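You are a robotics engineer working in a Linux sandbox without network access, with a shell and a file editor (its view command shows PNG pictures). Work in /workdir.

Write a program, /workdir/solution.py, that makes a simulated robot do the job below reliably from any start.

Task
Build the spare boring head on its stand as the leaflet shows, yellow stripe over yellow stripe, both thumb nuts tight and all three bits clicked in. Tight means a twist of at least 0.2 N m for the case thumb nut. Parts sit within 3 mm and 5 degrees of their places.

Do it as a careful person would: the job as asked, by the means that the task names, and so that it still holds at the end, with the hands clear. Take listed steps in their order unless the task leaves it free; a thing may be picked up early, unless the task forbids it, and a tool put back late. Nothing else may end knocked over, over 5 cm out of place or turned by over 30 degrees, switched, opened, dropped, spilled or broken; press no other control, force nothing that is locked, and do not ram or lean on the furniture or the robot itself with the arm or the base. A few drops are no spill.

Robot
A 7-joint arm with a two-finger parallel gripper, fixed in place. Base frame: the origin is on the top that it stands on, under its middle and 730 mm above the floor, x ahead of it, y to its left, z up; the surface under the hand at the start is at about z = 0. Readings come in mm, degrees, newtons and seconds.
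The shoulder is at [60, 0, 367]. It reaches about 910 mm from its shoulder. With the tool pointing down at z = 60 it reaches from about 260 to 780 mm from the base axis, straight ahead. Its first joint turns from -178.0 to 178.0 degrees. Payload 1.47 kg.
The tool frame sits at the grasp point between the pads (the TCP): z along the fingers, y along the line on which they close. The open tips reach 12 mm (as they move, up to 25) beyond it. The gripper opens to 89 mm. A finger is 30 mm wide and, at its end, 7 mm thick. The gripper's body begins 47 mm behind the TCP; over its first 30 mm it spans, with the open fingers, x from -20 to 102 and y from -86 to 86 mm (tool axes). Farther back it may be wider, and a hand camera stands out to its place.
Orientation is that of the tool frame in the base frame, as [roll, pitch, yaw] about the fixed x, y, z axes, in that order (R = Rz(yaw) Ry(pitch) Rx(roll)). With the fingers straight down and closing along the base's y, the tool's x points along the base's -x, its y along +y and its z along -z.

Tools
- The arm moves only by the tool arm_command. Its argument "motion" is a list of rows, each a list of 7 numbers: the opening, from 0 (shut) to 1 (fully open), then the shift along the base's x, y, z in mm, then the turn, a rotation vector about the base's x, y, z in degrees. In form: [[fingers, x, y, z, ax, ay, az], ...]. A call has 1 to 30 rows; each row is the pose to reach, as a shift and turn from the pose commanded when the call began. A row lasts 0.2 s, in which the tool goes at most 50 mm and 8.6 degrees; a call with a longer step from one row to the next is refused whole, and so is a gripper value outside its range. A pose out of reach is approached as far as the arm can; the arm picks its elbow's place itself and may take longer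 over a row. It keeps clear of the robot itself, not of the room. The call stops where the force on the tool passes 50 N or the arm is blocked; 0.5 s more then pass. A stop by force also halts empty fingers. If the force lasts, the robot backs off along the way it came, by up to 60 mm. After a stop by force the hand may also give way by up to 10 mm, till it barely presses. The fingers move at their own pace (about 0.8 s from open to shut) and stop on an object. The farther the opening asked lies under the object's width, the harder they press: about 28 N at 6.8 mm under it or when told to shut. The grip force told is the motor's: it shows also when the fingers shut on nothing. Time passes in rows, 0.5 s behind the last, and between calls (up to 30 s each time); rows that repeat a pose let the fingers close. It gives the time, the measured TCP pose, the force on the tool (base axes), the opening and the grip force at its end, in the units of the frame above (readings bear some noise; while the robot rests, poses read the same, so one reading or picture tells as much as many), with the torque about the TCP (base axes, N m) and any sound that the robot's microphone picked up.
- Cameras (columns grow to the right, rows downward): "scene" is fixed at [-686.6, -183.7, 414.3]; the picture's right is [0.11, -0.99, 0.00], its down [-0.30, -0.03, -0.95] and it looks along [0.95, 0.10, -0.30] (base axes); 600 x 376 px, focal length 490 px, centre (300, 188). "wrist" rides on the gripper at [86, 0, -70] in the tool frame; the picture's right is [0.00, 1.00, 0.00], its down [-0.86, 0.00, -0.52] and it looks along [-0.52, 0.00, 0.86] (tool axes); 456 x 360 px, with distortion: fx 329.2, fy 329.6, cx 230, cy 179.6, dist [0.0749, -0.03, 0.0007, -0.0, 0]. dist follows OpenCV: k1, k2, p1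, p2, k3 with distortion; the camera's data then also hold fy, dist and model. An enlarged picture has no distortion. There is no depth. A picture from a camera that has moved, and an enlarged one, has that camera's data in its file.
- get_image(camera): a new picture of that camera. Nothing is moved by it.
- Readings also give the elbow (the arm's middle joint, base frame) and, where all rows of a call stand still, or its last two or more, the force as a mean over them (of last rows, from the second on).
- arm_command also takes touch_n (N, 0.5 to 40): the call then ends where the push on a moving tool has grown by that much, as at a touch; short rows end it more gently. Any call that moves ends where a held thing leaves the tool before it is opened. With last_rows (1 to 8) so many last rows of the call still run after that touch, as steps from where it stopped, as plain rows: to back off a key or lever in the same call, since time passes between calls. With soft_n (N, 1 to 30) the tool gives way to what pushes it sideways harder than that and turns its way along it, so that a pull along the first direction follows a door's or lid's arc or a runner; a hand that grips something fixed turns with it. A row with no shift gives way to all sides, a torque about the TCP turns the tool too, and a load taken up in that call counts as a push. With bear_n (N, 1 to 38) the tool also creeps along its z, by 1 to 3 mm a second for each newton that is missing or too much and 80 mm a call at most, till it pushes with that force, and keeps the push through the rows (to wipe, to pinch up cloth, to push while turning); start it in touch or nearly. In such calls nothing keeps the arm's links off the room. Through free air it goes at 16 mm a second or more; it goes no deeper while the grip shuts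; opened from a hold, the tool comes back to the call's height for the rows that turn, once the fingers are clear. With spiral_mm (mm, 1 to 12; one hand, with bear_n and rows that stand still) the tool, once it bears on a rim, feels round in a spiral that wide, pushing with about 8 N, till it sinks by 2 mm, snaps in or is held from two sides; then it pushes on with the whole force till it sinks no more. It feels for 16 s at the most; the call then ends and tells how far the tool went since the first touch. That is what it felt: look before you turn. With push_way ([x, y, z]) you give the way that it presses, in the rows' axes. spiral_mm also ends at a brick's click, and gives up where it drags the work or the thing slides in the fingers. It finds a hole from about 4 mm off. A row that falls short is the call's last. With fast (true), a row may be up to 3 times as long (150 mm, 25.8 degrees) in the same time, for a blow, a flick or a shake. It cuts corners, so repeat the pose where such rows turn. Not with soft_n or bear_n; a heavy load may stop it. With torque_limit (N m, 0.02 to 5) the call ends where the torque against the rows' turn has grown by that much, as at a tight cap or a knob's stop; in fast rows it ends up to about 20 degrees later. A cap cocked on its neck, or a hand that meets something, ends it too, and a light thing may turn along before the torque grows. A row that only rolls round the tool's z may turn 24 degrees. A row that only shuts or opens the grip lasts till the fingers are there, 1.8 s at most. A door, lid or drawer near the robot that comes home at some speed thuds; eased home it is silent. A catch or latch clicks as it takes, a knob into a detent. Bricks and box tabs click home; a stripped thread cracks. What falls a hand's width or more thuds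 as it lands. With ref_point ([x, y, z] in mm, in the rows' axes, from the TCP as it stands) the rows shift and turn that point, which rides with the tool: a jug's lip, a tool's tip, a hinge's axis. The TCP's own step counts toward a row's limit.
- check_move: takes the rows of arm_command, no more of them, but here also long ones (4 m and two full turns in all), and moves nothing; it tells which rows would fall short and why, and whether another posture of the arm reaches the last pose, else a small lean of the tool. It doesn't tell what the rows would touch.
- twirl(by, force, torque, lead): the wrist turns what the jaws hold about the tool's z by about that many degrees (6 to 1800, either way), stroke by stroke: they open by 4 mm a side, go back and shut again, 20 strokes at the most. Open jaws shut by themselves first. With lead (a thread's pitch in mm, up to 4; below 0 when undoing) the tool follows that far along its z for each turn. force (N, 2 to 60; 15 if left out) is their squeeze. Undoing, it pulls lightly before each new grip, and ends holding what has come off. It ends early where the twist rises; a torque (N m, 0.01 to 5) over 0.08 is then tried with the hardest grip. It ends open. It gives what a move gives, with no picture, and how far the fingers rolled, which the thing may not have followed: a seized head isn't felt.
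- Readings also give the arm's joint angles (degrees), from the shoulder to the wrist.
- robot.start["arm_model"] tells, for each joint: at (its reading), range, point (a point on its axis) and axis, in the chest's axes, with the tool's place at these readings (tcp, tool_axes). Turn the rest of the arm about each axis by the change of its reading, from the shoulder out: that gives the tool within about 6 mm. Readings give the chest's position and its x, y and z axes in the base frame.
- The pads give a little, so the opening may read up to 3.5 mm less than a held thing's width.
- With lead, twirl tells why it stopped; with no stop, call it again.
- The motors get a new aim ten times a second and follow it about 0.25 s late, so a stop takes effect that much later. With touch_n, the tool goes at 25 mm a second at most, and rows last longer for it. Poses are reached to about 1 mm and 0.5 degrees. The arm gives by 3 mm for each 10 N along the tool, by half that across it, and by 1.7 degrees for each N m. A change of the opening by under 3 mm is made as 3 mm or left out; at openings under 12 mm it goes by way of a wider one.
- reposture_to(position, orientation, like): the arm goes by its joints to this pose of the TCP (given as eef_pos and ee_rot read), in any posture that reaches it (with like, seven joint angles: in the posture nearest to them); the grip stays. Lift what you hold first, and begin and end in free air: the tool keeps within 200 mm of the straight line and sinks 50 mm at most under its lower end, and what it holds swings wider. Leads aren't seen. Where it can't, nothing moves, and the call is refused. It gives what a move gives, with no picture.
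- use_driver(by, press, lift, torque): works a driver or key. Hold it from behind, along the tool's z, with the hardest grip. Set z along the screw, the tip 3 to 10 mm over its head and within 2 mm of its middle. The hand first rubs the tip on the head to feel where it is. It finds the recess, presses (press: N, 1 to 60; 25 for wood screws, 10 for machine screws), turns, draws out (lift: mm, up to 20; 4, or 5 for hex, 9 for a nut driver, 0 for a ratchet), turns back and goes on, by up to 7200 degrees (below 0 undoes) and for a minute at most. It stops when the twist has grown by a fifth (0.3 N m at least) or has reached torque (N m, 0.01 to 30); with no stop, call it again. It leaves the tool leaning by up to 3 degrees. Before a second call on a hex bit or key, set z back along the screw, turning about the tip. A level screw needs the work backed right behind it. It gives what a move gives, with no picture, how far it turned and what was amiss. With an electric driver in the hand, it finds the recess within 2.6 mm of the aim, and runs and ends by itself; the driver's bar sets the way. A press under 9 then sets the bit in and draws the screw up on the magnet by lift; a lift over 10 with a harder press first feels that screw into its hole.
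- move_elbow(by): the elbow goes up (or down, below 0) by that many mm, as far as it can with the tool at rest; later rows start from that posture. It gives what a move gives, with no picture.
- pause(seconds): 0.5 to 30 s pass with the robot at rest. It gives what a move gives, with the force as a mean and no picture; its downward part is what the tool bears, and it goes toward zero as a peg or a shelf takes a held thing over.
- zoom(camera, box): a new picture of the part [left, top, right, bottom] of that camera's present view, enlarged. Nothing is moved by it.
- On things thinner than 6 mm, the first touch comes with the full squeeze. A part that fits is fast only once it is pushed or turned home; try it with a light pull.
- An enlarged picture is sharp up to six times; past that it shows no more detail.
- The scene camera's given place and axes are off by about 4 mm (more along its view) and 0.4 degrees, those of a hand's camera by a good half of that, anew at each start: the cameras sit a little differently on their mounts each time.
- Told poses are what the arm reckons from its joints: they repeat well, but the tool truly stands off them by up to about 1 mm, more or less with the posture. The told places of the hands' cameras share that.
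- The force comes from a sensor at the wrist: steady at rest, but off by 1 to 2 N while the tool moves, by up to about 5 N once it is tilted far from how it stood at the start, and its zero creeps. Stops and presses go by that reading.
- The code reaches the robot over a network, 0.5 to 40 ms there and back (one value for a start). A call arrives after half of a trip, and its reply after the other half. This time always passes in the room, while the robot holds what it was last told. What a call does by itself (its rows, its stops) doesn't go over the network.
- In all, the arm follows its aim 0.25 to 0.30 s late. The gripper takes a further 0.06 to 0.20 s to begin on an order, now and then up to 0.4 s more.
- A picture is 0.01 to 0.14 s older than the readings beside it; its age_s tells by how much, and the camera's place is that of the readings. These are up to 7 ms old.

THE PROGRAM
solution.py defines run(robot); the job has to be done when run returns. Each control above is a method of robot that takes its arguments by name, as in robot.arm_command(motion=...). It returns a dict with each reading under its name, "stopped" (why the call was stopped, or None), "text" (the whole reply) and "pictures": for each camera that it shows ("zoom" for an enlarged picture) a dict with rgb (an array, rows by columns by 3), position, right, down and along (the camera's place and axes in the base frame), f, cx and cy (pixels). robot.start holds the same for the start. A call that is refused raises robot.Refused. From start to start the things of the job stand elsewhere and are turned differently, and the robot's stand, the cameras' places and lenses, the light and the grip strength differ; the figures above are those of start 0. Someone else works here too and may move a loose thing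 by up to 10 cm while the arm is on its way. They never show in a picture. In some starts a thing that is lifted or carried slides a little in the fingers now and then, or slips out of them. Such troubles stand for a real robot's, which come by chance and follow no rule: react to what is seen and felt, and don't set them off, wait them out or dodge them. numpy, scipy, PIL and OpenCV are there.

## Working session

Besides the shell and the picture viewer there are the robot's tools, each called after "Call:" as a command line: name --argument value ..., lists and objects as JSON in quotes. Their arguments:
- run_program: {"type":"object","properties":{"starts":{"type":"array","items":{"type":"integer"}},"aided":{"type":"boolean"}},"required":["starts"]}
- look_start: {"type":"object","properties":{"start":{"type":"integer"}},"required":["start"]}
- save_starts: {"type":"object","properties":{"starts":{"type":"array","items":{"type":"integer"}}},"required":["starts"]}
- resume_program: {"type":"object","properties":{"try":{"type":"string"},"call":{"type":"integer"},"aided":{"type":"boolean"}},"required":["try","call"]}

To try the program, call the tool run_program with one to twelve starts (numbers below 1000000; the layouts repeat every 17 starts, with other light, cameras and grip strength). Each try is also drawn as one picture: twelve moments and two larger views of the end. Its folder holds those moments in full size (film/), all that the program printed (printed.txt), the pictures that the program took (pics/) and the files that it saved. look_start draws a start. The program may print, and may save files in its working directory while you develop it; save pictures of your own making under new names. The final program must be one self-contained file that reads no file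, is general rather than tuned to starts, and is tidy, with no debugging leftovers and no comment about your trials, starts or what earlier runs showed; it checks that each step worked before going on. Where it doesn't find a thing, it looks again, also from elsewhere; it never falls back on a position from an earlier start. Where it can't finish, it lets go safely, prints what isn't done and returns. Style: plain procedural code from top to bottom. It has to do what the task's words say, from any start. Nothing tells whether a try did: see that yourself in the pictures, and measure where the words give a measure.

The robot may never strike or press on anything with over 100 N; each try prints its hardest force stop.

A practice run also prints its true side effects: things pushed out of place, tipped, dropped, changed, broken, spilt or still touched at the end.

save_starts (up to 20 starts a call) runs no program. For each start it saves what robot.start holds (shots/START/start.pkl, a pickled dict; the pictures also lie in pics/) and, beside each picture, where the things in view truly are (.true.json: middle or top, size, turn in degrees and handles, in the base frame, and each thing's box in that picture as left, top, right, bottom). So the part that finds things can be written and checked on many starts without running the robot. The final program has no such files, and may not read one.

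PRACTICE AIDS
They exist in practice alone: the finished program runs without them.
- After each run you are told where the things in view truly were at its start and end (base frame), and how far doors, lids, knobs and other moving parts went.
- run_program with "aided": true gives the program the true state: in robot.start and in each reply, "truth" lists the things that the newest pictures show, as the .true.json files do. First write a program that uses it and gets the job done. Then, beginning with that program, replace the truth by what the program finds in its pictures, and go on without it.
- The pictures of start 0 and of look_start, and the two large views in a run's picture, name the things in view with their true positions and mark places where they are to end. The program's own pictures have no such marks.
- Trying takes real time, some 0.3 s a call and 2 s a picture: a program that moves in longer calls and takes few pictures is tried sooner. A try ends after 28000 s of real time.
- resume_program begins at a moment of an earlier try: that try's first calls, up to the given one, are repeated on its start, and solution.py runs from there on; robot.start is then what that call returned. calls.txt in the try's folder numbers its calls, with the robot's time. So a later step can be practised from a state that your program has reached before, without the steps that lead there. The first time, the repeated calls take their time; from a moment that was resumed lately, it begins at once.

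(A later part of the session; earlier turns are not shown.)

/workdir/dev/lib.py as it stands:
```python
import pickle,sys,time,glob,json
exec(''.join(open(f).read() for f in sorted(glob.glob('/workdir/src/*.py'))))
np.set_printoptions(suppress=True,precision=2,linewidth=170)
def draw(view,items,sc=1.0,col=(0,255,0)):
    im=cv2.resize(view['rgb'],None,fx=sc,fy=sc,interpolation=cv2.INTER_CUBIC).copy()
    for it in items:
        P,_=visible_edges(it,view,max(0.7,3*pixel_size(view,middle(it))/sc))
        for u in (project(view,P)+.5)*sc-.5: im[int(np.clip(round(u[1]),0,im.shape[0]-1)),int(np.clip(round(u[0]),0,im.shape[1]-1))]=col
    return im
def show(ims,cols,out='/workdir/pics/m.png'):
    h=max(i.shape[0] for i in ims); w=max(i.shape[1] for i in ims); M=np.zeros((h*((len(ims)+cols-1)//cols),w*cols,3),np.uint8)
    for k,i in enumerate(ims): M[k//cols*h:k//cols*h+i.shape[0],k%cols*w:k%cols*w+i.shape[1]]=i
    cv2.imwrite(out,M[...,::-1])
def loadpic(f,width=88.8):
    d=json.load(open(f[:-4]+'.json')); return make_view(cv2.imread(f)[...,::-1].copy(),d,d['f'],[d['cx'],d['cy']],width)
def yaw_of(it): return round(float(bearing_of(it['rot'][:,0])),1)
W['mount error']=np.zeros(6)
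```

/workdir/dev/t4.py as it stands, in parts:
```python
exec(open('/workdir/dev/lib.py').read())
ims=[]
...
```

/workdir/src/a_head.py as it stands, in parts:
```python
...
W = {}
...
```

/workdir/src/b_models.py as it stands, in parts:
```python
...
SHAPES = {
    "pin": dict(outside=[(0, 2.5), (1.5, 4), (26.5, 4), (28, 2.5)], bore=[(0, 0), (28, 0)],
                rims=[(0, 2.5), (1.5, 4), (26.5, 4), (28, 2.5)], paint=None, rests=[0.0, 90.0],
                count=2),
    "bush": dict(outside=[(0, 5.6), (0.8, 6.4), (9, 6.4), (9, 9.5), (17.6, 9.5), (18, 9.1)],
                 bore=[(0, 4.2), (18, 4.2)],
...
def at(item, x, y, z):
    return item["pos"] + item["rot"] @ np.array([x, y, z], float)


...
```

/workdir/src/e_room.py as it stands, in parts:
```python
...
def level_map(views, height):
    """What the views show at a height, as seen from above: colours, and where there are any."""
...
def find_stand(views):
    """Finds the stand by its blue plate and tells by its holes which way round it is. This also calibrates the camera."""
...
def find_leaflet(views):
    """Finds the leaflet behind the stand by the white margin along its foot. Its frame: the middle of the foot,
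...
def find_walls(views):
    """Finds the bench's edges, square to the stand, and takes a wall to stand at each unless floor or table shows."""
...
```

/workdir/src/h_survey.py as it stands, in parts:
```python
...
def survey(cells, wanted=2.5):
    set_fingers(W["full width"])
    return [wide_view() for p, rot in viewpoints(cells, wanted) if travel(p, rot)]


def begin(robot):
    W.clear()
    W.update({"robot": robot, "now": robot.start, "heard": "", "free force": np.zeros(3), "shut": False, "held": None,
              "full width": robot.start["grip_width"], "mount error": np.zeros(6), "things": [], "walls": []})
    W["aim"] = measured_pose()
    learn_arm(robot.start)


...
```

Call:
run_program --starts '[103,104,106,107,108,109,110]' --aided true

```text
start 103: the program ran to its end; ended at 81 s after 131 calls; force stops 0; side effects: none; picture: runs/027_start103/film.png
truly, at the start (base frame, mm): bronze bush middle [788.0, -87.0, 9.0], turned -139.0 degrees; side spindle middle [721.0, -144.0, 30.0], turned -113.0 degrees; needle bearing middle [483.0, -184.0, 6.0], turned 66.0 degrees; bronze bush middle [639.0, -105.0, 9.0], turned 41.0 degrees; drive spindle middle [662.0, -207.0, 34.0], turned -164.0 degrees; bronze bush middle [614.0, -204.0, 9.0], turned 52.0 degrees; side spindle middle [833.0, 55.0, 30.0], turned 172.0 degrees; dowel pin middle [577.0, 65.0, 14.0], turned -4.0 degrees; gear case middle [194.0, 121.0, 20.0], turned 178.0 degrees; case thumb nut middle [432.0, -171.0, 9.0], turned -135.0 degrees; case thumb nut middle [545.0, -213.0, 9.0], turned -27.0 degrees; hinge cup bit middle [207.0, 11.0, 12.0], turned 89.0 degrees; leaflet middle [435.0, -353.0, 133.0], turned 178.0 degrees; spindle holder middle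 [655.0, -13.0, 14.0], turned -180.0 degrees; bit holder middle [234.0, -182.0, 11.0], turned 163.0 degrees
truly, at the end (base frame, mm): side spindle middle [721.0, -144.0, 30.0], turned -113.0 degrees; drive spindle middle [662.0, -207.0, 34.0], turned -164.0 degrees; side spindle middle [833.0, 55.0, 30.0], turned 172.0 degrees; gear case middle [194.0, 121.0, 20.0], turned 178.0 degrees; case thumb nut middle [432.0, -171.0, 9.0], turned -135.0 degrees; dowel drill middle [286.0, -197.0, 34.0], turned 73.0 degrees; hinge cup bit middle [207.0, 11.0, 12.0], turned 89.0 degrees; dowel drill middle [234.0, -182.0, 34.0], turned 73.0 degrees
16 15 walls 3 ['sta', 'lea', 'spi', 'bit'] 1 96 20

start 104: the program ran to its end; ended at 80 s after 140 calls; force stops 0; side effects: none; picture: runs/027_start104/film.png
truly, at the start (base frame, mm): bronze bush middle [837.0, 181.0, 9.0], turned 68.0 degrees; side spindle middle [471.0, 75.0, 30.0], turned -169.0 degrees; needle bearing middle [365.0, 46.0, 6.0], turned -42.0 degrees; bronze bush middle [602.0, 285.0, 9.0], turned 49.0 degrees; drive spindle middle [685.0, 72.0, 34.0], turned -57.0 degrees; bronze bush middle [512.0, 128.0, 9.0], turned 84.0 degrees; side spindle middle [612.0, 323.0, 30.0], turned 179.0 degrees; dowel pin middle [709.0, 34.0, 14.0], turned -32.0 degrees; gear case middle [190.0, 306.0, 20.0], turned 150.0 degrees; case thumb nut middle [745.0, 303.0, 9.0], turned -126.0 degrees; case thumb nut middle [832.0, 224.0, 9.0], turned -84.0 degrees; dowel drill middle [224.0, 123.0, 34.0], turned 88.0 degrees; hinge cup bit middle [27.0, 237.0, 12.0], turned -160.0 degrees; leaflet middle [403.0, -156.0, 133.0], turned -173.0 degrees
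truly, at the end (base frame, mm): side spindle middle [471.0, 75.0, 30.0], turned -169.0 degrees; needle bearing middle [365.0, 46.0, 6.0], turned -42.0 degrees; bronze bush middle [602.0, 285.0, 9.0], turned 49.0 degrees; drive spindle middle [685.0, 72.0, 34.0], turned -57.0 degrees; needle bearing middle [200.0, 54.0, 6.0], turned -40.0 degrees; side spindle middle [612.0, 323.0, 30.0], turned 179.0 degrees; needle bearing middle [263.0, 28.0, 6.0], turned 100.0 degrees; gear case middle [190.0, 306.0, 20.0], turned 150.0 degrees; case thumb nut middle [745.0, 303.0, 9.0], turned -126.0 degrees; case thumb nut middle [832.0, 224.0, 9.0], turned -84.0 degrees; dowel drill middle [224.0, 123.0, 34.0], turned 88.0 degrees; hinge cup bit middle [27.0, 237.0, 12.0], turned -160.0 degrees; dowel drill middle [171.0, 125.0, 34.0], turned 88.0 degrees
16 14 walls 2 ['sta', 'lea', 'spi', 'bit'] 2 123 20

start 106: the program ran to its end; ended at 82 s after 151 calls; force stops 0; side effects: none; picture: runs/027_start106/film.png
truly, at the start (base frame, mm): bronze bush middle [518.0, 4.0, 9.0], turned 127.0 degrees; needle bearing middle [213.0, -339.0, 6.0], turned -151.0 degrees; bronze bush middle [447.0, -82.0, 9.0], turned -150.0 degrees; needle bearing middle [6.0, -206.0, 6.0], turned -116.0 degrees; bronze bush middle [303.0, -170.0, 9.0], turned -101.0 degrees; side spindle middle [457.0, -13.0, 30.0], turned -62.0 degrees; needle bearing middle [79.0, -413.0, 6.0], turned -160.0 degrees; gear case middle [-147.0, -267.0, 20.0], turned -48.0 degrees; case thumb nut middle [299.0, -209.0, 9.0], turned 172.0 degrees; dowel drill middle [71.0, -288.0, 34.0], turned 123.0 degrees; hinge cup bit middle [168.0, -301.0, 12.0], turned 51.0 degrees; dowel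 drill middle [25.0, -317.0, 34.0], turned 123.0 degrees; leaflet middle [453.0, -310.0, 133.0], turned -135.0 degrees; spindle holder middle [366.0, 65.0, 14.0], turned -135.0 degrees
truly, at the end (base frame, mm): side spindle middle [475.0, 201.0, 30.0], turned 54.0 degrees; needle bearing middle [213.0, -339.0, 6.0], turned -151.0 degrees; bronze bush middle [447.0, -82.0, 9.0], turned -150.0 degrees; drive spindle middle [206.0, 20.0, 34.0], turned 17.0 degrees; needle bearing middle [6.0, -206.0, 6.0], turned -116.0 degrees; bronze bush middle [303.0, -170.0, 9.0], turned -101.0 degrees; side spindle middle [457.0, -13.0, 30.0], turned -62.0 degrees; needle bearing middle [79.0, -413.0, 6.0], turned -160.0 degrees; dowel pin middle [341.0, 177.0, 14.0], turned -144.0 degrees; gear case middle [-147.0, -267.0, 20.0], turned -48.0 degrees; case thumb nut middle [299.0, -209.0, 9.0], turned 172.0 degrees; case thumb nut middle [175.0, 136.0, 9.0], turned -138.0 degrees; dowel drill middle [71.0, -288.0, 34.0], turned 123.0 degrees; hinge cup bit middle [168.0, -301.0, 12.0], turned 51.0 degrees; dowel drill middle [25.0, -317.0, 34.0], turned 123.0 degrees; spindle holder middle [366.0, 65.0, 14.0], turned -135.0 degrees
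16 15 walls 2 ['sta', 'lea', 'spi', 'bit'] 4 119 20

start 107: the program ran to its end; ended at 112 s after 208 calls; force stops 0; side effects: none; picture: runs/027_start107/film.png
truly, at the start (base frame, mm): side spindle middle [411.0, 57.0, 30.0], turned 81.0 degrees; drive spindle middle [303.0, -174.0, 34.0], turned -28.0 degrees; needle bearing middle [-136.0, -477.0, 6.0], turned -83.0 degrees; side spindle middle [429.0, -59.0, 30.0], turned -89.0 degrees; dowel pin middle [420.0, -99.0, 14.0], turned -158.0 degrees; gear case middle [-129.0, -297.0, 20.0], turned -135.0 degrees; case thumb nut middle [120.0, -392.0, 9.0], turned -88.0 degrees; case thumb nut middle [360.0, -142.0, 9.0], turned 61.0 degrees; hinge cup bit middle [48.0, -477.0, 12.0], turned 167.0 degrees; leaflet middle [368.0, -396.0, 133.0], turned -133.0 degrees; spindle holder middle [293.0, -11.0, 14.0], turned -136.0 degrees
truly, at the end (base frame, mm): bronze bush middle [285.0, -180.0, 9.0], turned -20.0 degrees; side spindle middle [411.0, 57.0, 30.0], turned 81.0 degrees; bronze bush middle [341.0, 164.0, 9.0], turned 72.0 degrees; drive spindle middle [303.0, -174.0, 34.0], turned -28.0 degrees; needle bearing middle [-136.0, -477.0, 6.0], turned -83.0 degrees; bronze bush middle [185.0, 59.0, 9.0], turned 7.0 degrees; side spindle middle [429.0, -59.0, 30.0], turned -89.0 degrees; dowel pin middle [211.0, 4.0, 14.0], turned 38.0 degrees; dowel pin middle [420.0, -99.0, 14.0], turned -158.0 degrees; gear case middle [-129.0, -297.0, 20.0], turned -135.0 degrees; case thumb nut middle [120.0, -392.0, 9.0], turned -88.0 degrees; case thumb nut middle [360.0, -142.0, 9.0], turned 61.0 degrees; hinge cup bit middle [48.0, -477.0, 12.0], turned 167.0 degrees; spindle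 holder middle [293.0, -11.0, 14.0], turned -136.0 degrees
16 16 walls 2 ['sta', 'lea', 'spi', 'bit'] 1 155 20

start 108: the program ran to its end; ended at 83 s after 145 calls; force stops 0; side effects: none; picture: runs/027_start108/film.png
truly, at the start (base frame, mm): bronze bush middle [692.0, -271.0, 9.0], turned -167.0 degrees; side spindle middle [403.0, -287.0, 30.0], turned 168.0 degrees; needle bearing middle [196.0, -113.0, 6.0], turned 57.0 degrees; bronze bush middle [339.0, -176.0, 9.0], turned -22.0 degrees; drive spindle middle [527.0, -282.0, 34.0], turned 10.0 degrees; needle bearing middle [207.0, 173.0, 6.0], turned -19.0 degrees; bronze bush middle [465.0, -242.0, 9.0], turned -63.0 degrees; side spindle middle [595.0, -239.0, 30.0], turned -124.0 degrees; needle bearing middle [228.0, 235.0, 6.0], turned -155.0 degrees; dowel pin middle [325.0, -218.0, 14.0], turned 120.0 degrees; dowel pin middle [501.0, -393.0, 14.0], turned 159.0 degrees; gear case middle [403.0, 132.0, 20.0], turned 96.0 degrees; case thumb nut middle [469.0, -314.0, 9.0], turned 7.0 degrees; case thumb nut middle [718.0, -285.0, 9.0], turned 7.0 degrees; dowel drill middle [234.0, -26.0, 34.0], turned 45.0 degrees; hinge cup bit middle [280.0, 43.0, 12.0], turned -94.0 degrees
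truly, at the end (base frame, mm): side spindle middle [403.0, -287.0, 30.0], turned 168.0 degrees; needle bearing middle [196.0, -113.0, 6.0], turned 57.0 degrees; bronze bush middle [339.0, -176.0, 9.0], turned -22.0 degrees; drive spindle middle [527.0, -282.0, 34.0], turned 10.0 degrees; needle bearing middle [207.0, 173.0, 6.0], turned -19.0 degrees; side spindle middle [595.0, -239.0, 30.0], turned -124.0 degrees; needle bearing middle [228.0, 235.0, 6.0], turned -155.0 degrees; gear case middle [403.0, 132.0, 20.0], turned 96.0 degrees; case thumb nut middle [469.0, -314.0, 9.0], turned 7.0 degrees; case thumb nut middle [718.0, -285.0, 9.0], turned 7.0 degrees; dowel drill middle [234.0, -26.0, 34.0], turned 45.0 degrees; hinge cup bit middle [280.0, 43.0, 12.0], turned -94.0 degrees; dowel drill middle [196.0, 12.0, 34.0], turned 45.0 degrees; yellow hose plug middle [-95.0, 294.0, 6.0], turned 135.0 degrees; bit holder middle [196.0, 12.0, 11.0], turned 135.0 degrees
16 13 walls 2 ['sta', 'lea', 'spi', 'bit', 'cas'] 4 128 16

start 109: the program ran to its end; ended at 78 s after 146 calls; force stops 0; side effects: none; picture: runs/027_start109/film.png
truly, at the start (base frame, mm): bronze bush middle [326.0, 124.0, 9.0], turned 148.0 degrees; side spindle middle [350.0, 285.0, 30.0], turned -48.0 degrees; needle bearing middle [358.0, -321.0, 6.0], turned 10.0 degrees; drive spindle middle [399.0, -48.0, 34.0], turned 11.0 degrees; needle bearing middle [372.0, -146.0, 6.0], turned -11.0 degrees; bronze bush middle [360.0, 51.0, 9.0], turned 93.0 degrees; side spindle middle [359.0, 11.0, 30.0], turned -119.0 degrees; needle bearing middle [400.0, 2.0, 6.0], turned 80.0 degrees; dowel pin middle [349.0, 183.0, 14.0], turned 156.0 degrees; dowel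 pin middle [203.0, 121.0, 14.0], turned -173.0 degrees; gear case middle [78.0, -229.0, 20.0], turned -96.0 degrees; case thumb nut middle [327.0, 229.0, 9.0], turned 125.0 degrees; dowel drill middle [282.0, -161.0, 34.0], turned -175.0 degrees; hinge cup bit middle [160.0, -285.0, 12.0], turned -113.0 degrees; dowel drill middle [286.0, -215.0, 34.0], turned -175.0 degrees; leaflet middle [560.0, -25.0, 133.0], turned -83.0 degrees
truly, at the end (base frame, mm): bronze bush middle [326.0, 124.0, 9.0], turned 148.0 degrees; side spindle middle [350.0, 285.0, 30.0], turned -48.0 degrees; needle bearing middle [358.0, -321.0, 6.0], turned 10.0 degrees; bronze bush middle [67.0, 327.0, 9.0], turned 50.0 degrees; drive spindle middle [399.0, -48.0, 34.0], turned 11.0 degrees; needle bearing middle [372.0, -146.0, 6.0], turned -11.0 degrees; bronze bush middle [360.0, 51.0, 9.0], turned 93.0 degrees; side spindle middle [359.0, 11.0, 30.0], turned -119.0 degrees; needle bearing middle [400.0, 2.0, 6.0], turned 80.0 degrees; dowel pin middle [349.0, 183.0, 14.0], turned 156.0 degrees; dowel pin middle [203.0, 121.0, 14.0], turned -173.0 degrees; gear case middle [78.0, -229.0, 20.0], turned -96.0 degrees; case thumb nut middle [327.0, 229.0, 9.0], turned 125.0 degrees; case thumb nut middle [45.0, 320.0, 9.0], turned -137.0 degrees; dowel drill middle [282.0, -161.0, 34.0], turned -175.0 degrees; hinge cup bit middle [160.0, -285.0, 12.0], turned -113.0 degrees
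16 15 walls 2 ['sta', 'lea', 'spi', 'bit'] 6 125 20

start 110: the program ran to its end; ended at 91 s after 151 calls; force stops 0; side effects: none; picture: runs/027_start110/film.png
truly, at the start (base frame, mm): bronze bush middle [730.0, 340.0, 9.0], turned -101.0 degrees; side spindle middle [573.0, 436.0, 30.0], turned 50.0 degrees; needle bearing middle [573.0, 63.0, 6.0], turned 74.0 degrees; bronze bush middle [692.0, 123.0, 9.0], turned 78.0 degrees; drive spindle middle [542.0, 477.0, 34.0], turned -102.0 degrees; needle bearing middle [422.0, -128.0, 6.0], turned -17.0 degrees; bronze bush middle [605.0, 182.0, 9.0], turned 126.0 degrees; side spindle middle [519.0, 320.0, 30.0], turned 174.0 degrees; needle bearing middle [195.0, -100.0, 6.0], turned -63.0 degrees; dowel pin middle [614.0, 77.0, 14.0], turned -53.0 degrees; dowel pin middle [631.0, 434.0, 14.0], turned -61.0 degrees; gear case middle [218.0, 136.0, 20.0], turned -167.0 degrees; case thumb nut middle [674.0, 236.0, 9.0], turned 97.0 degrees; case thumb nut middle [630.0, 137.0, 9.0], turned 166.0 degrees; dowel drill middle [367.0, -10.0, 34.0], turned 139.0 degrees; hinge cup bit middle [216.0, -25.0, 12.0], turned -134.0 degrees
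truly, at the end (base frame, mm): bronze bush middle [730.0, 340.0, 9.0], turned -101.0 degrees; side spindle middle [573.0, 436.0, 30.0], turned 50.0 degrees; needle bearing middle [573.0, 63.0, 6.0], turned 74.0 degrees; bronze bush middle [692.0, 123.0, 9.0], turned 78.0 degrees; drive spindle middle [542.0, 477.0, 34.0], turned -102.0 degrees; needle bearing middle [422.0, -128.0, 6.0], turned -17.0 degrees; bronze bush middle [605.0, 182.0, 9.0], turned 126.0 degrees; side spindle middle [519.0, 320.0, 30.0], turned 174.0 degrees; needle bearing middle [195.0, -100.0, 6.0], turned -63.0 degrees; gear case middle [218.0, 136.0, 20.0], turned -167.0 degrees; case thumb nut middle [674.0, 236.0, 9.0], turned 97.0 degrees; case thumb nut middle [630.0, 137.0, 9.0], turned 166.0 degrees; dowel drill middle [367.0, -10.0, 34.0], turned 139.0 degrees; hinge cup bit middle [216.0, -25.0, 12.0], turned -134.0 degrees; dowel drill middle [332.0, -51.0, 34.0], turned 139.0 degrees; yellow hose plug middle [60.0, -378.0, 6.0], turned -135.0 degrees
16 16 walls 2 ['sta', 'lea', 'spi', 'bit', 'cas'] 2 128 16
```

Call:
run_program --starts '[111,112,114,115,116,117,118]' --aided true

```text
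start 111: the program ran to its end; ended at 115 s after 259 calls; force stops 0; side effects: none; picture: runs/028_start111/film.png
truly, at the start (base frame, mm): side spindle middle [349.0, -104.0, 28.0], turned 34.0 degrees; needle bearing middle [234.0, -269.0, 6.0], turned 23.0 degrees; drive spindle middle [415.0, -78.0, 34.0], turned 27.0 degrees; needle bearing middle [95.0, -156.0, 6.0], turned 92.0 degrees; side spindle middle [513.0, 11.0, 30.0], turned 27.0 degrees; needle bearing middle [207.0, -326.0, 6.0], turned -137.0 degrees; dowel pin middle [354.0, -50.0, 14.0], turned 26.0 degrees; gear case middle [-26.0, -220.0, 20.0], turned -125.0 degrees; case thumb nut middle [243.0, 143.0, 9.0], turned -177.0 degrees; case thumb nut middle [420.0, 330.0, 9.0], turned -168.0 degrees; hinge cup bit middle [-25.0, -409.0, 12.0], turned -150.0 degrees; dowel drill middle [106.0, -328.0, 34.0], turned 139.0 degrees; leaflet middle [412.0, -324.0, 133.0], turned -131.0 degrees; bit holder middle [106.0, -328.0, 11.0], turned -131.0 degrees
truly, at the end (base frame, mm): side spindle middle [349.0, -104.0, 28.0], turned 34.0 degrees; needle bearing middle [234.0, -269.0, 6.0], turned 23.0 degrees; drive spindle middle [415.0, -78.0, 34.0], turned 27.0 degrees; needle bearing middle [95.0, -156.0, 6.0], turned 92.0 degrees; side spindle middle [513.0, 11.0, 30.0], turned 27.0 degrees; needle bearing middle [207.0, -326.0, 6.0], turned -137.0 degrees; gear case middle [-26.0, -220.0, 20.0], turned -125.0 degrees; case thumb nut middle [243.0, 143.0, 9.0], turned -177.0 degrees; case thumb nut middle [420.0, 330.0, 9.0], turned -168.0 degrees; dowel drill middle [142.0, -288.0, 34.0], turned 139.0 degrees; hinge cup bit middle [-25.0, -409.0, 12.0],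 turned -150.0 degrees; dowel drill middle [106.0, -328.0, 34.0], turned 139.0 degrees
16 16 walls 2 ['sta', 'lea', 'spi', 'bit'] 2 189 20

start 112: the program ran to its end; ended at 98 s after 151 calls; force stops 0; side effects: none; picture: runs/028_start112/film.png
truly, at the start (base frame, mm): bronze bush middle [561.0, -359.0, 9.0], turned -27.0 degrees; side spindle middle [632.0, -385.0, 30.0], turned 29.0 degrees; needle bearing middle [408.0, -391.0, 6.0], turned 111.0 degrees; bronze bush middle [476.0, -317.0, 19.0], turned 13.0 degrees; drive spindle middle [805.0, -118.0, 34.0], turned 106.0 degrees; needle bearing middle [35.0, -302.0, 6.0], turned 33.0 degrees; bronze bush middle [633.0, -112.0, 9.0], turned -25.0 degrees; side spindle middle [353.0, -376.0, 30.0], turned -33.0 degrees; needle bearing middle [69.0, -396.0, 6.0], turned -77.0 degrees; dowel pin middle [592.0, -358.0, 14.0], turned -62.0 degrees; dowel pin middle [580.0, -324.0, 14.0], turned -56.0 degrees; gear case middle [253.0, -59.0, 20.0], turned -154.0 degrees; case thumb nut middle [659.0, -301.0, 9.0], turned 3.0 degrees; case thumb nut middle [590.0, -66.0, 9.0], turned 97.0 degrees; dowel drill middle [212.0, -336.0, 34.0], turned 71.0 degrees; hinge cup bit middle [141.0, -178.0, 12.0], turned 22.0 degrees
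truly, at the end (base frame, mm): bronze bush middle [561.0, -359.0, 9.0], turned -27.0 degrees; side spindle middle [632.0, -385.0, 30.0], turned 29.0 degrees; needle bearing middle [408.0, -391.0, 6.0], turned 111.0 degrees; bronze bush middle [476.0, -317.0, 19.0], turned 13.0 degrees; drive spindle middle [805.0, -118.0, 34.0], turned 106.0 degrees; needle bearing middle [35.0, -302.0, 6.0], turned 33.0 degrees; bronze bush middle [633.0, -112.0, 9.0], turned -25.0 degrees; side spindle middle [353.0, -376.0, 30.0], turned -33.0 degrees; needle bearing middle [69.0, -396.0, 6.0], turned -77.0 degrees; dowel pin middle [592.0, -358.0, 14.0], turned -62.0 degrees; dowel pin middle [580.0, -324.0, 14.0], turned -56.0 degrees; gear case middle [253.0, -59.0, 20.0], turned -154.0 degrees; case thumb nut middle [659.0, -301.0, 9.0], turned 3.0 degrees; case thumb nut middle [590.0, -66.0, 9.0], turned 97.0 degrees; dowel drill middle [212.0, -336.0, 34.0], turned 71.0 degrees; hinge cup bit middle [141.0, -178.0, 12.0], turned 22.0 degrees
16 16 walls 2 ['sta', 'lea', 'spi', 'bit', 'cas'] 5 148 16

start 114: the program ran to its end; ended at 89 s after 145 calls; force stops 0; side effects: none; picture: runs/028_start114/film.png
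truly, at the start (base frame, mm): bronze bush middle [285.0, 733.0, 9.0], turned -112.0 degrees; side spindle middle [377.0, 487.0, 30.0], turned -59.0 degrees; needle bearing middle [172.0, 199.0, 6.0], turned -24.0 degrees; drive spindle middle [373.0, 695.0, 34.0], turned 84.0 degrees; needle bearing middle [193.0, 140.0, 6.0], turned 67.0 degrees; needle bearing middle [373.0, 230.0, 6.0], turned 131.0 degrees; case thumb nut middle [409.0, 434.0, 9.0], turned -148.0 degrees; case thumb nut middle [210.0, 540.0, 9.0], turned -172.0 degrees; dowel drill middle [292.0, 241.0, 34.0], turned 176.0 degrees; hinge cup bit middle [402.0, 286.0, 12.0], turned -78.0 degrees; dowel drill middle [288.0, 187.0, 34.0], turned 176.0 degrees; leaflet middle [564.0, 339.0, 133.0], turned -85.0 degrees; bit holder middle [288.0, 187.0, 11.0], turned -94.0 degrees
truly, at the end (base frame, mm): bronze bush middle [285.0, 733.0, 9.0], turned -112.0 degrees; side spindle middle [377.0, 487.0, 30.0], turned -59.0 degrees; needle bearing middle [172.0, 199.0, 6.0], turned -24.0 degrees; drive spindle middle [373.0, 695.0, 34.0], turned 84.0 degrees; needle bearing middle [193.0, 140.0, 6.0], turned 67.0 degrees; needle bearing middle [373.0, 230.0, 6.0], turned 131.0 degrees; case thumb nut middle [409.0, 434.0, 9.0], turned -148.0 degrees; case thumb nut middle [210.0, 540.0, 9.0], turned -172.0 degrees; dowel drill middle [292.0, 241.0, 34.0], turned 176.0 degrees; hinge cup bit middle [402.0, 286.0, 12.0], turned -78.0 degrees; dowel drill middle [288.0, 187.0, 34.0], turned 176.0 degrees; yellow hose plug middle [309.0, -225.0, 6.0], turned -90.0 degrees
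16 15 walls 2 ['sta', 'lea', 'spi', 'bit', 'cas'] 3 131 21

start 115: the program ran to its end; ended at 87 s after 150 calls; force stops 0; side effects: none; picture: runs/028_start115/film.png
truly, at the start (base frame, mm): bronze bush middle [464.0, 566.0, 9.0], turned -147.0 degrees; side spindle middle [306.0, 622.0, 30.0], turned 155.0 degrees; needle bearing middle [184.0, 60.0, 6.0], turned 121.0 degrees; bronze bush middle [307.0, 453.0, 9.0], turned -61.0 degrees; drive spindle middle [30.0, 474.0, 34.0], turned 90.0 degrees; needle bearing middle [143.0, 217.0, 6.0], turned 1.0 degrees; bronze bush middle [109.0, 679.0, 9.0], turned 127.0 degrees; side spindle middle [364.0, 505.0, 30.0], turned -19.0 degrees; needle bearing middle [394.0, 159.0, 6.0], turned -127.0 degrees; gear case middle [393.0, -76.0, 20.0], turned -24.0 degrees; case thumb nut middle [450.0, 588.0, 9.0], turned 32.0 degrees; case thumb nut middle [341.0, 243.0, 9.0], turned 30.0 degrees; dowel drill middle [289.0, 131.0, 34.0], turned -178.0 degrees; hinge cup bit middle [380.0, 90.0, 12.0], turned -32.0 degrees; dowel drill middle [291.0, 77.0, 34.0], turned -178.0 degrees; leaflet middle [562.0, 291.0, 133.0], turned -92.0 degrees
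truly, at the end (base frame, mm): bronze bush middle [464.0, 566.0, 9.0], turned -147.0 degrees; side spindle middle [306.0, 622.0, 30.0], turned 155.0 degrees; needle bearing middle [184.0, 60.0, 6.0], turned 121.0 degrees; bronze bush middle [307.0, 453.0, 9.0], turned -61.0 degrees; drive spindle middle [30.0, 474.0, 34.0], turned 90.0 degrees; needle bearing middle [143.0, 217.0, 6.0], turned 1.0 degrees; bronze bush middle [109.0, 679.0, 9.0], turned 127.0 degrees; side spindle middle [364.0, 505.0, 30.0], turned -19.0 degrees; needle bearing middle [394.0, 159.0, 6.0], turned -127.0 degrees; gear case middle [393.0, -76.0, 20.0], turned -24.0 degrees; case thumb nut middle [450.0, 588.0, 9.0], turned 32.0 degrees; case thumb nut middle [341.0, 243.0, 9.0], turned 30.0 degrees; dowel drill middle [289.0, 131.0, 34.0], turned -178.0 degrees; hinge cup bit middle [380.0, 90.0, 12.0], turned -32.0 degrees; dowel drill middle [291.0, 77.0, 34.0], turned -178.0 degrees
16 15 walls 2 ['sta', 'lea', 'spi', 'bit', 'cas'] 6 137 20

start 116: the program ran to its end; ended at 78 s after 151 calls; force stops 0; side effects: none; picture: runs/028_start116/film.png
truly, at the start (base frame, mm): side spindle middle [260.0, 57.0, 30.0], turned 73.0 degrees; needle bearing middle [-71.0, -470.0, 6.0], turned -63.0 degrees; bronze bush middle [453.0, -119.0, 9.0], turned -31.0 degrees; drive spindle middle [560.0, -30.0, 34.0], turned 65.0 degrees; needle bearing middle [194.0, -393.0, 6.0], turned -128.0 degrees; bronze bush middle [409.0, 205.0, 9.0], turned 19.0 degrees; side spindle middle [344.0, -57.0, 30.0], turned -107.0 degrees; needle bearing middle [4.0, -507.0, 6.0], turned 47.0 degrees; dowel pin middle [388.0, 172.0, 14.0], turned -98.0 degrees; dowel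 pin middle [433.0, -73.0, 14.0], turned 58.0 degrees; gear case middle [-93.0, -215.0, 20.0], turned -170.0 degrees; case thumb nut middle [272.0, -314.0, 9.0], turned 81.0 degrees; dowel drill middle [115.0, -341.0, 34.0], turned 130.0 degrees; hinge cup bit middle [-4.0, -323.0, 12.0], turned 141.0 degrees; dowel drill middle [73.0, -375.0, 34.0], turned 130.0 degrees; spindle holder middle [331.0, 30.0, 14.0], turned -135.0 degrees
truly, at the end (base frame, mm): needle bearing middle [-71.0, -470.0, 6.0], turned -63.0 degrees; drive spindle middle [560.0, -30.0, 34.0], turned 65.0 degrees; needle bearing middle [194.0, -393.0, 6.0], turned -128.0 degrees; side spindle middle [344.0, -57.0, 30.0], turned -107.0 degrees; needle bearing middle [4.0, -507.0, 6.0], turned 47.0 degrees; gear case middle [-93.0, -215.0, 20.0], turned -170.0 degrees; case thumb nut middle [272.0, -314.0, 9.0], turned 81.0 degrees; dowel drill middle [115.0, -341.0, 34.0], turned 130.0 degrees; hinge cup bit middle [-4.0, -323.0, 12.0], turned 141.0 degrees; dowel drill middle [73.0, -375.0, 34.0], turned 130.0 degrees
16 15 walls 3 ['sta', 'lea', 'spi', 'bit'] 5 136 19

start 117: the program ran to its end; ended at 128 s after 263 calls; force stops 0; side effects: none; picture: runs/028_start117/film.png
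truly, at the start (base frame, mm): bronze bush middle [349.0, 135.0, 9.0], turned 103.0 degrees; side spindle middle [291.0, -115.0, 30.0], turned -108.0 degrees; needle bearing middle [268.0, -169.0, 6.0], turned 147.0 degrees; bronze bush middle [367.0, -59.0, 9.0], turned -142.0 degrees; drive spindle middle [491.0, -82.0, 34.0], turned -52.0 degrees; needle bearing middle [65.0, -356.0, 6.0], turned 27.0 degrees; bronze bush middle [274.0, 95.0, 9.0], turned 47.0 degrees; side spindle middle [359.0, 18.0, 43.0], turned -151.0 degrees; needle bearing middle [63.0, -537.0, 6.0], turned -107.0 degrees; dowel pin middle [458.0, -26.0, 14.0], turned 124.0 degrees; dowel pin middle [301.0, -274.0, 14.0], turned 50.0 degrees; gear case middle [-53.0, -285.0, 20.0], turned -127.0 degrees; case thumb nut middle [378.0, -136.0, 9.0], turned 37.0 degrees; dowel drill middle [24.0, -403.0, 34.0], turned 120.0 degrees; hinge cup bit middle [121.0, -387.0, 12.0], turned 166.0 degrees; dowel drill middle [-22.0, -430.0, 34.0], turned 120.0 degrees
truly, at the end (base frame, mm): bronze bush middle [349.0, 135.0, 9.0], turned 103.0 degrees; side spindle middle [291.0, -115.0, 30.0], turned -108.0 degrees; needle bearing middle [268.0, -169.0, 6.0], turned 147.0 degrees; bronze bush middle [367.0, -59.0, 9.0], turned -142.0 degrees; drive spindle middle [491.0, -82.0, 34.0], turned -52.0 degrees; needle bearing middle [65.0, -356.0, 6.0], turned 27.0 degrees; bronze bush middle [274.0, 95.0, 9.0], turned 47.0 degrees; side spindle middle [359.0, 18.0, 43.0], turned -151.0 degrees; needle bearing middle [63.0, -537.0, 6.0], turned -107.0 degrees; dowel pin middle [301.0, -274.0, 14.0], turned 50.0 degrees; gear case middle [-53.0, -285.0, 20.0], turned -127.0 degrees; case thumb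 nut middle [378.0, -136.0, 9.0], turned 37.0 degrees; dowel drill middle [24.0, -403.0, 34.0], turned 120.0 degrees; hinge cup bit middle [121.0, -387.0, 12.0], turned 166.0 degrees; dowel drill middle [-22.0, -430.0, 34.0], turned 120.0 degrees
16 16 walls 3 ['sta', 'lea', 'spi', 'bit'] 1 195 17

start 118: the program ran to its end; ended at 76 s after 152 calls; force stops 0; side effects: none; picture: runs/028_start118/film.png
truly, at the start (base frame, mm): bronze bush middle [146.0, 553.0, 9.0], turned 151.0 degrees; side spindle middle [370.0, 410.0, 30.0], turned -97.0 degrees; needle bearing middle [368.0, 329.0, 6.0], turned 114.0 degrees; bronze bush middle [348.0, 609.0, 9.0], turned -16.0 degrees; drive spindle middle [311.0, 473.0, 34.0], turned 30.0 degrees; needle bearing middle [363.0, 56.0, 6.0], turned 44.0 degrees; side spindle middle [90.0, 583.0, 30.0], turned -20.0 degrees; needle bearing middle [369.0, 169.0, 6.0], turned 87.0 degrees; dowel pin middle [327.0, 356.0, 14.0], turned -23.0 degrees; dowel pin middle [297.0, 331.0, 24.0], turned 163.0 degrees; gear case middle [194.0, -59.0, 20.0], turned 99.0 degrees; case thumb nut middle [315.0, 714.0, 9.0], turned -71.0 degrees; case thumb nut middle [303.0, 619.0, 9.0], turned -63.0 degrees; dowel drill middle [300.0, 145.0, 34.0], turned 178.0 degrees; hinge cup bit middle [290.0, -46.0, 12.0], turned 47.0 degrees; dowel drill middle [298.0, 91.0, 34.0], turned 178.0 degrees
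truly, at the end (base frame, mm): side spindle middle [370.0, 410.0, 30.0], turned -97.0 degrees; needle bearing middle [368.0, 329.0, 6.0], turned 114.0 degrees; drive spindle middle [311.0, 473.0, 34.0], turned 30.0 degrees; needle bearing middle [363.0, 56.0, 6.0], turned 44.0 degrees; needle bearing middle [369.0, 169.0, 6.0], turned 87.0 degrees; dowel pin middle [327.0, 356.0, 14.0], turned -23.0 degrees; gear case middle [194.0, -59.0, 20.0], turned 99.0 degrees; case thumb nut middle [315.0, 714.0, 9.0], turned -71.0 degrees; case thumb nut middle [303.0, 619.0, 9.0], turned -63.0 degrees; dowel drill middle [300.0, 145.0, 34.0], turned 178.0 degrees; hinge cup bit middle [290.0, -46.0, 12.0], turned 47.0 degrees; dowel drill middle [298.0, 91.0, 34.0], turned 178.0 degrees
16 16 walls 2 ['sta', 'lea', 'spi', 'bit', 'cas'] 4 132 17
```

```bash
cd /workdir
cat > dev/data.py <<'E'
exec(open('/workdir/dev/lib.py').read())
NAMES={'bronze bush':'bush','side spindle':'side spindle','drive spindle':'drive spindle','needle bearing':'bearing','dowel pin':'pin','gear case':'case','case thumb nut':'nut','dowel drill':'drill','hinge cup bit':'cup bit'}
class Rb: pass
def unpack(d):
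    return dict({k:d[k] for k in ('place','axes','f','centre')},rgb=cv2.imdecode(d['png'],1),open=cv2.imdecode(d['open'],0))
def load(n):
    D=pickle.load(open(glob.glob(f'/workdir/runs/02[678]_start{102+n}/survey.pkl')[0],'rb'))
    r=Rb(); r.start=D['start']; begin(r)
    T=list(D['truth'])+list(D['start'].get('truth',[]))
    for f in glob.glob(f'/workdir/shots/{n}/pics/*.true.json'): T+=json.load(open(f))['things']
    truth=[]
    for t in T:
        if not any(t['name']==u['name'] and np.linalg.norm(np.subtract(t['centre'],u['centre']))<4 for u in truth): truth.append(t)
    for t in truth: t['kind']=NAMES.get(t['name'],t['name'])
    views=[unpack(v) for v in D['views']]
    return views[:D['n']],views[D['n']:],truth
E
cat > dev/t5.py <<'E'
exec(open('/workdir/dev/data.py').read())
import collections
for n in map(int,sys.argv[1:]):
    hub,sv,truth=load(n); c=collections.Counter(t['kind'] for t in truth)
    miss={k:s['count']-c[k] for k,s in SHAPES.items() if s['count']!=c[k]}
    for k in range(0,len(hub),9):
        views=hub[k:k+9]; st=W['stand']=find_stand(views); L=st and find_leaflet(views)
        tl=[t for t in truth if t['kind']=='leaflet']
        print(n,k,miss,st and (st['pos'][:2].round(),yaw_of(st),round(st['match'],2)),L and (at(L,0,-96,0)[:2].round(),yaw_of(L),round(L['match'],2)),tl and (tl[0]['centre'][:2],tl[0]['yaw']),end=' ')
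        if L:
            W['things']=[st,L]; find_walls(views); print([round(e-nn@st['pos']) for nn,e in W['bench']],[ (w['centre']@st['rot']/3000).round().astype(int)[:2].tolist() for w in W['walls']],end='')
        print()
E
(python3 dev/t5.py 0 1 2 3 4 5 6 7 8 > /tmp/a.txt &  python3 dev/t5.py 9 10 11 12 13 14 15 16 > /tmp/b.txt; wait); cat /tmp/a.txt /tmp/b.txt | sed 's/array//g;s/np.float64//g'
```

```text
0 0 {} (([ 254., -112.]), 45.3, (0.76)) (([ 407., -348.]), 47.0, (0.6)) [] [512, 500, 442, 378] [[1, 0], [0, -1]]
1 0 {} (([402., -62.]), 0.2, (0.75)) (([ 447., -357.]), -1.5, (0.78)) ([435.0, -353.0], 178.0) [518, 494, 438, 382] [[1, 0], [0, -1], [0, 1]]
2 0 {} (([397., 143.]), 0.2, (0.65)) (([ 715., -238.]), -37.6, (0.37)) ([403.0, -156.0], -173.0) [518, 494, 436, 384] [[1, 0], [0, -1]]
3 0 {} (([ 242., -325.]), -44.9, (0.89)) (([ -47., -459.]), -41.5, (0.84)) [] [514, 498, 440, 380] [[1, 0], [0, -1]]
4 0 {} (([ 219., -147.]), 45.1, (0.77)) (([ 454., -310.]), 45.1, (0.78)) ([453.0, -310.0], -135.0) [512, 500, 440, 380] [[1, 0], [0, -1]]
5 0 {} (([ 148., -218.]), 45.0, (0.75)) None ([368.0, -396.0], -133.0) 
5 9 {} (([ 148., -217.]), 45.1, (0.72)) (([ 364., -403.]), 47.2, (0.84)) ([368.0, -396.0], -133.0) [514, 498, 442, 378] [[1, 0], [0, -1]]
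6 0 {'drill': 1} (([ 383., -112.]), -45.1, (0.81)) (([ 222., -365.]), -48.2, (0.78)) [] [516, 496, 440, 380] [[1, 0], [0, -1]]
7 0 {} (([257.,  -1.]), 90.2, (0.87)) (([560., -25.]), 96.8, (0.67)) ([560.0, -25.0], -83.0) [516, 496, 440, 380] [[1, 0], [0, -1]]
8 0 {'drill': 1} (([466., 101.]), 45.3, (0.84)) (([ 637., -155.]), 46.1, (0.85)) [] [516, 496, 442, 378] [[1, 0], [0, -1]]
9 0 {} (([ 254., -113.]), 45.0, (0.82)) None ([412.0, -324.0], -131.0) 
9 9 {} (([ 254., -111.]), 44.9, (0.75)) None ([412.0, -324.0], -131.0) 
9 18 {} (([ 253., -111.]), 44.8, (0.68)) (([ 413., -325.]), 48.7, (0.75)) ([412.0, -324.0], -131.0) [514, 498, 440, 380] [[1, 0], [0, -1]]
10 0 {} (([ 400., -257.]), -0.0, (0.77)) (([ 348., -571.]), 3.8, (0.81)) [] [516, 496, 440, 380] [[1, 0], [0, -1]]
11 0 {} None None [] 
11 9 {} None None [] 
11 18 {} (([ 401., -258.]), 0.1, (0.89)) (([ 372., -563.]), 5.7, (0.81)) [] [514, 498, 442, 378] [[1, 0], [0, -1]]
12 0 {} (([258., 398.]), 90.0, (0.85)) (([669., 644.]), 48.5, (0.49)) ([564.0, 339.0], -85.0) [520, 492, 440, 380] [[1, 0], [0, -1]]
13 0 {} (([258., 300.]), 90.0, (0.84)) (([564., 290.]), 88.3, (0.76)) ([562.0, 291.0], -92.0) [516, 496, 438, 382] [[1, 0], [0, -1]]
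14 0 {} (([ 184., -180.]), 45.2, (0.6)) (([ 417., -364.]), 46.1, (0.92)) ([415.0, -365.0], -134.0) [512, 500, 444, 376] [[-1, 0], [1, 0], [0, -1]]
15 0 {} (([ 147., -218.]), 45.2, (0.76)) None ([413.0, -361.0], -135.0) 
15 9 {} (([ 148., -219.]), 45.4, (0.72)) None ([413.0, -361.0], -135.0) 
15 18 {} (([ 148., -218.]), 45.5, (0.75)) (([ 417., -363.]), 45.8, (0.83)) ([413.0, -361.0], -135.0) [512, 500, 442, 378] [[-1, 0], [1, 0], [0, -1]]
16 0 {} (([259., 301.]), 89.9, (0.8)) (([525., 241.]), 97.2, (0.68)) ([523.0, 239.0], -83.0) [512, 500, 440, 380] [[1, 0], [0, -1]]
```

```bash
cd /workdir && cat > /tmp/v.py <<'E'
exec(open('/workdir/dev/data.py').read())
ims=[]
for n in (2,12,9,11,15,5):
    hub,sv,truth=load(n); views=hub[:9]; st=find_stand(views)
    rgb,seen=level_map(views,0.0); ims.append(np.clip(rgb,0,255).astype(np.uint8)[40:-40,100:-30]); print(W['bench tint'])
show([cv2.resize(i,None,fx=1.6,fy=1.6) for i in ims],3)
E
python3 /tmp/v.py
```

```text
[0.   0.06]
[0.   0.04]
[0.01 0.03]
[0.   0.06]
[0.   0.07]
[-0.02  0.04]
```

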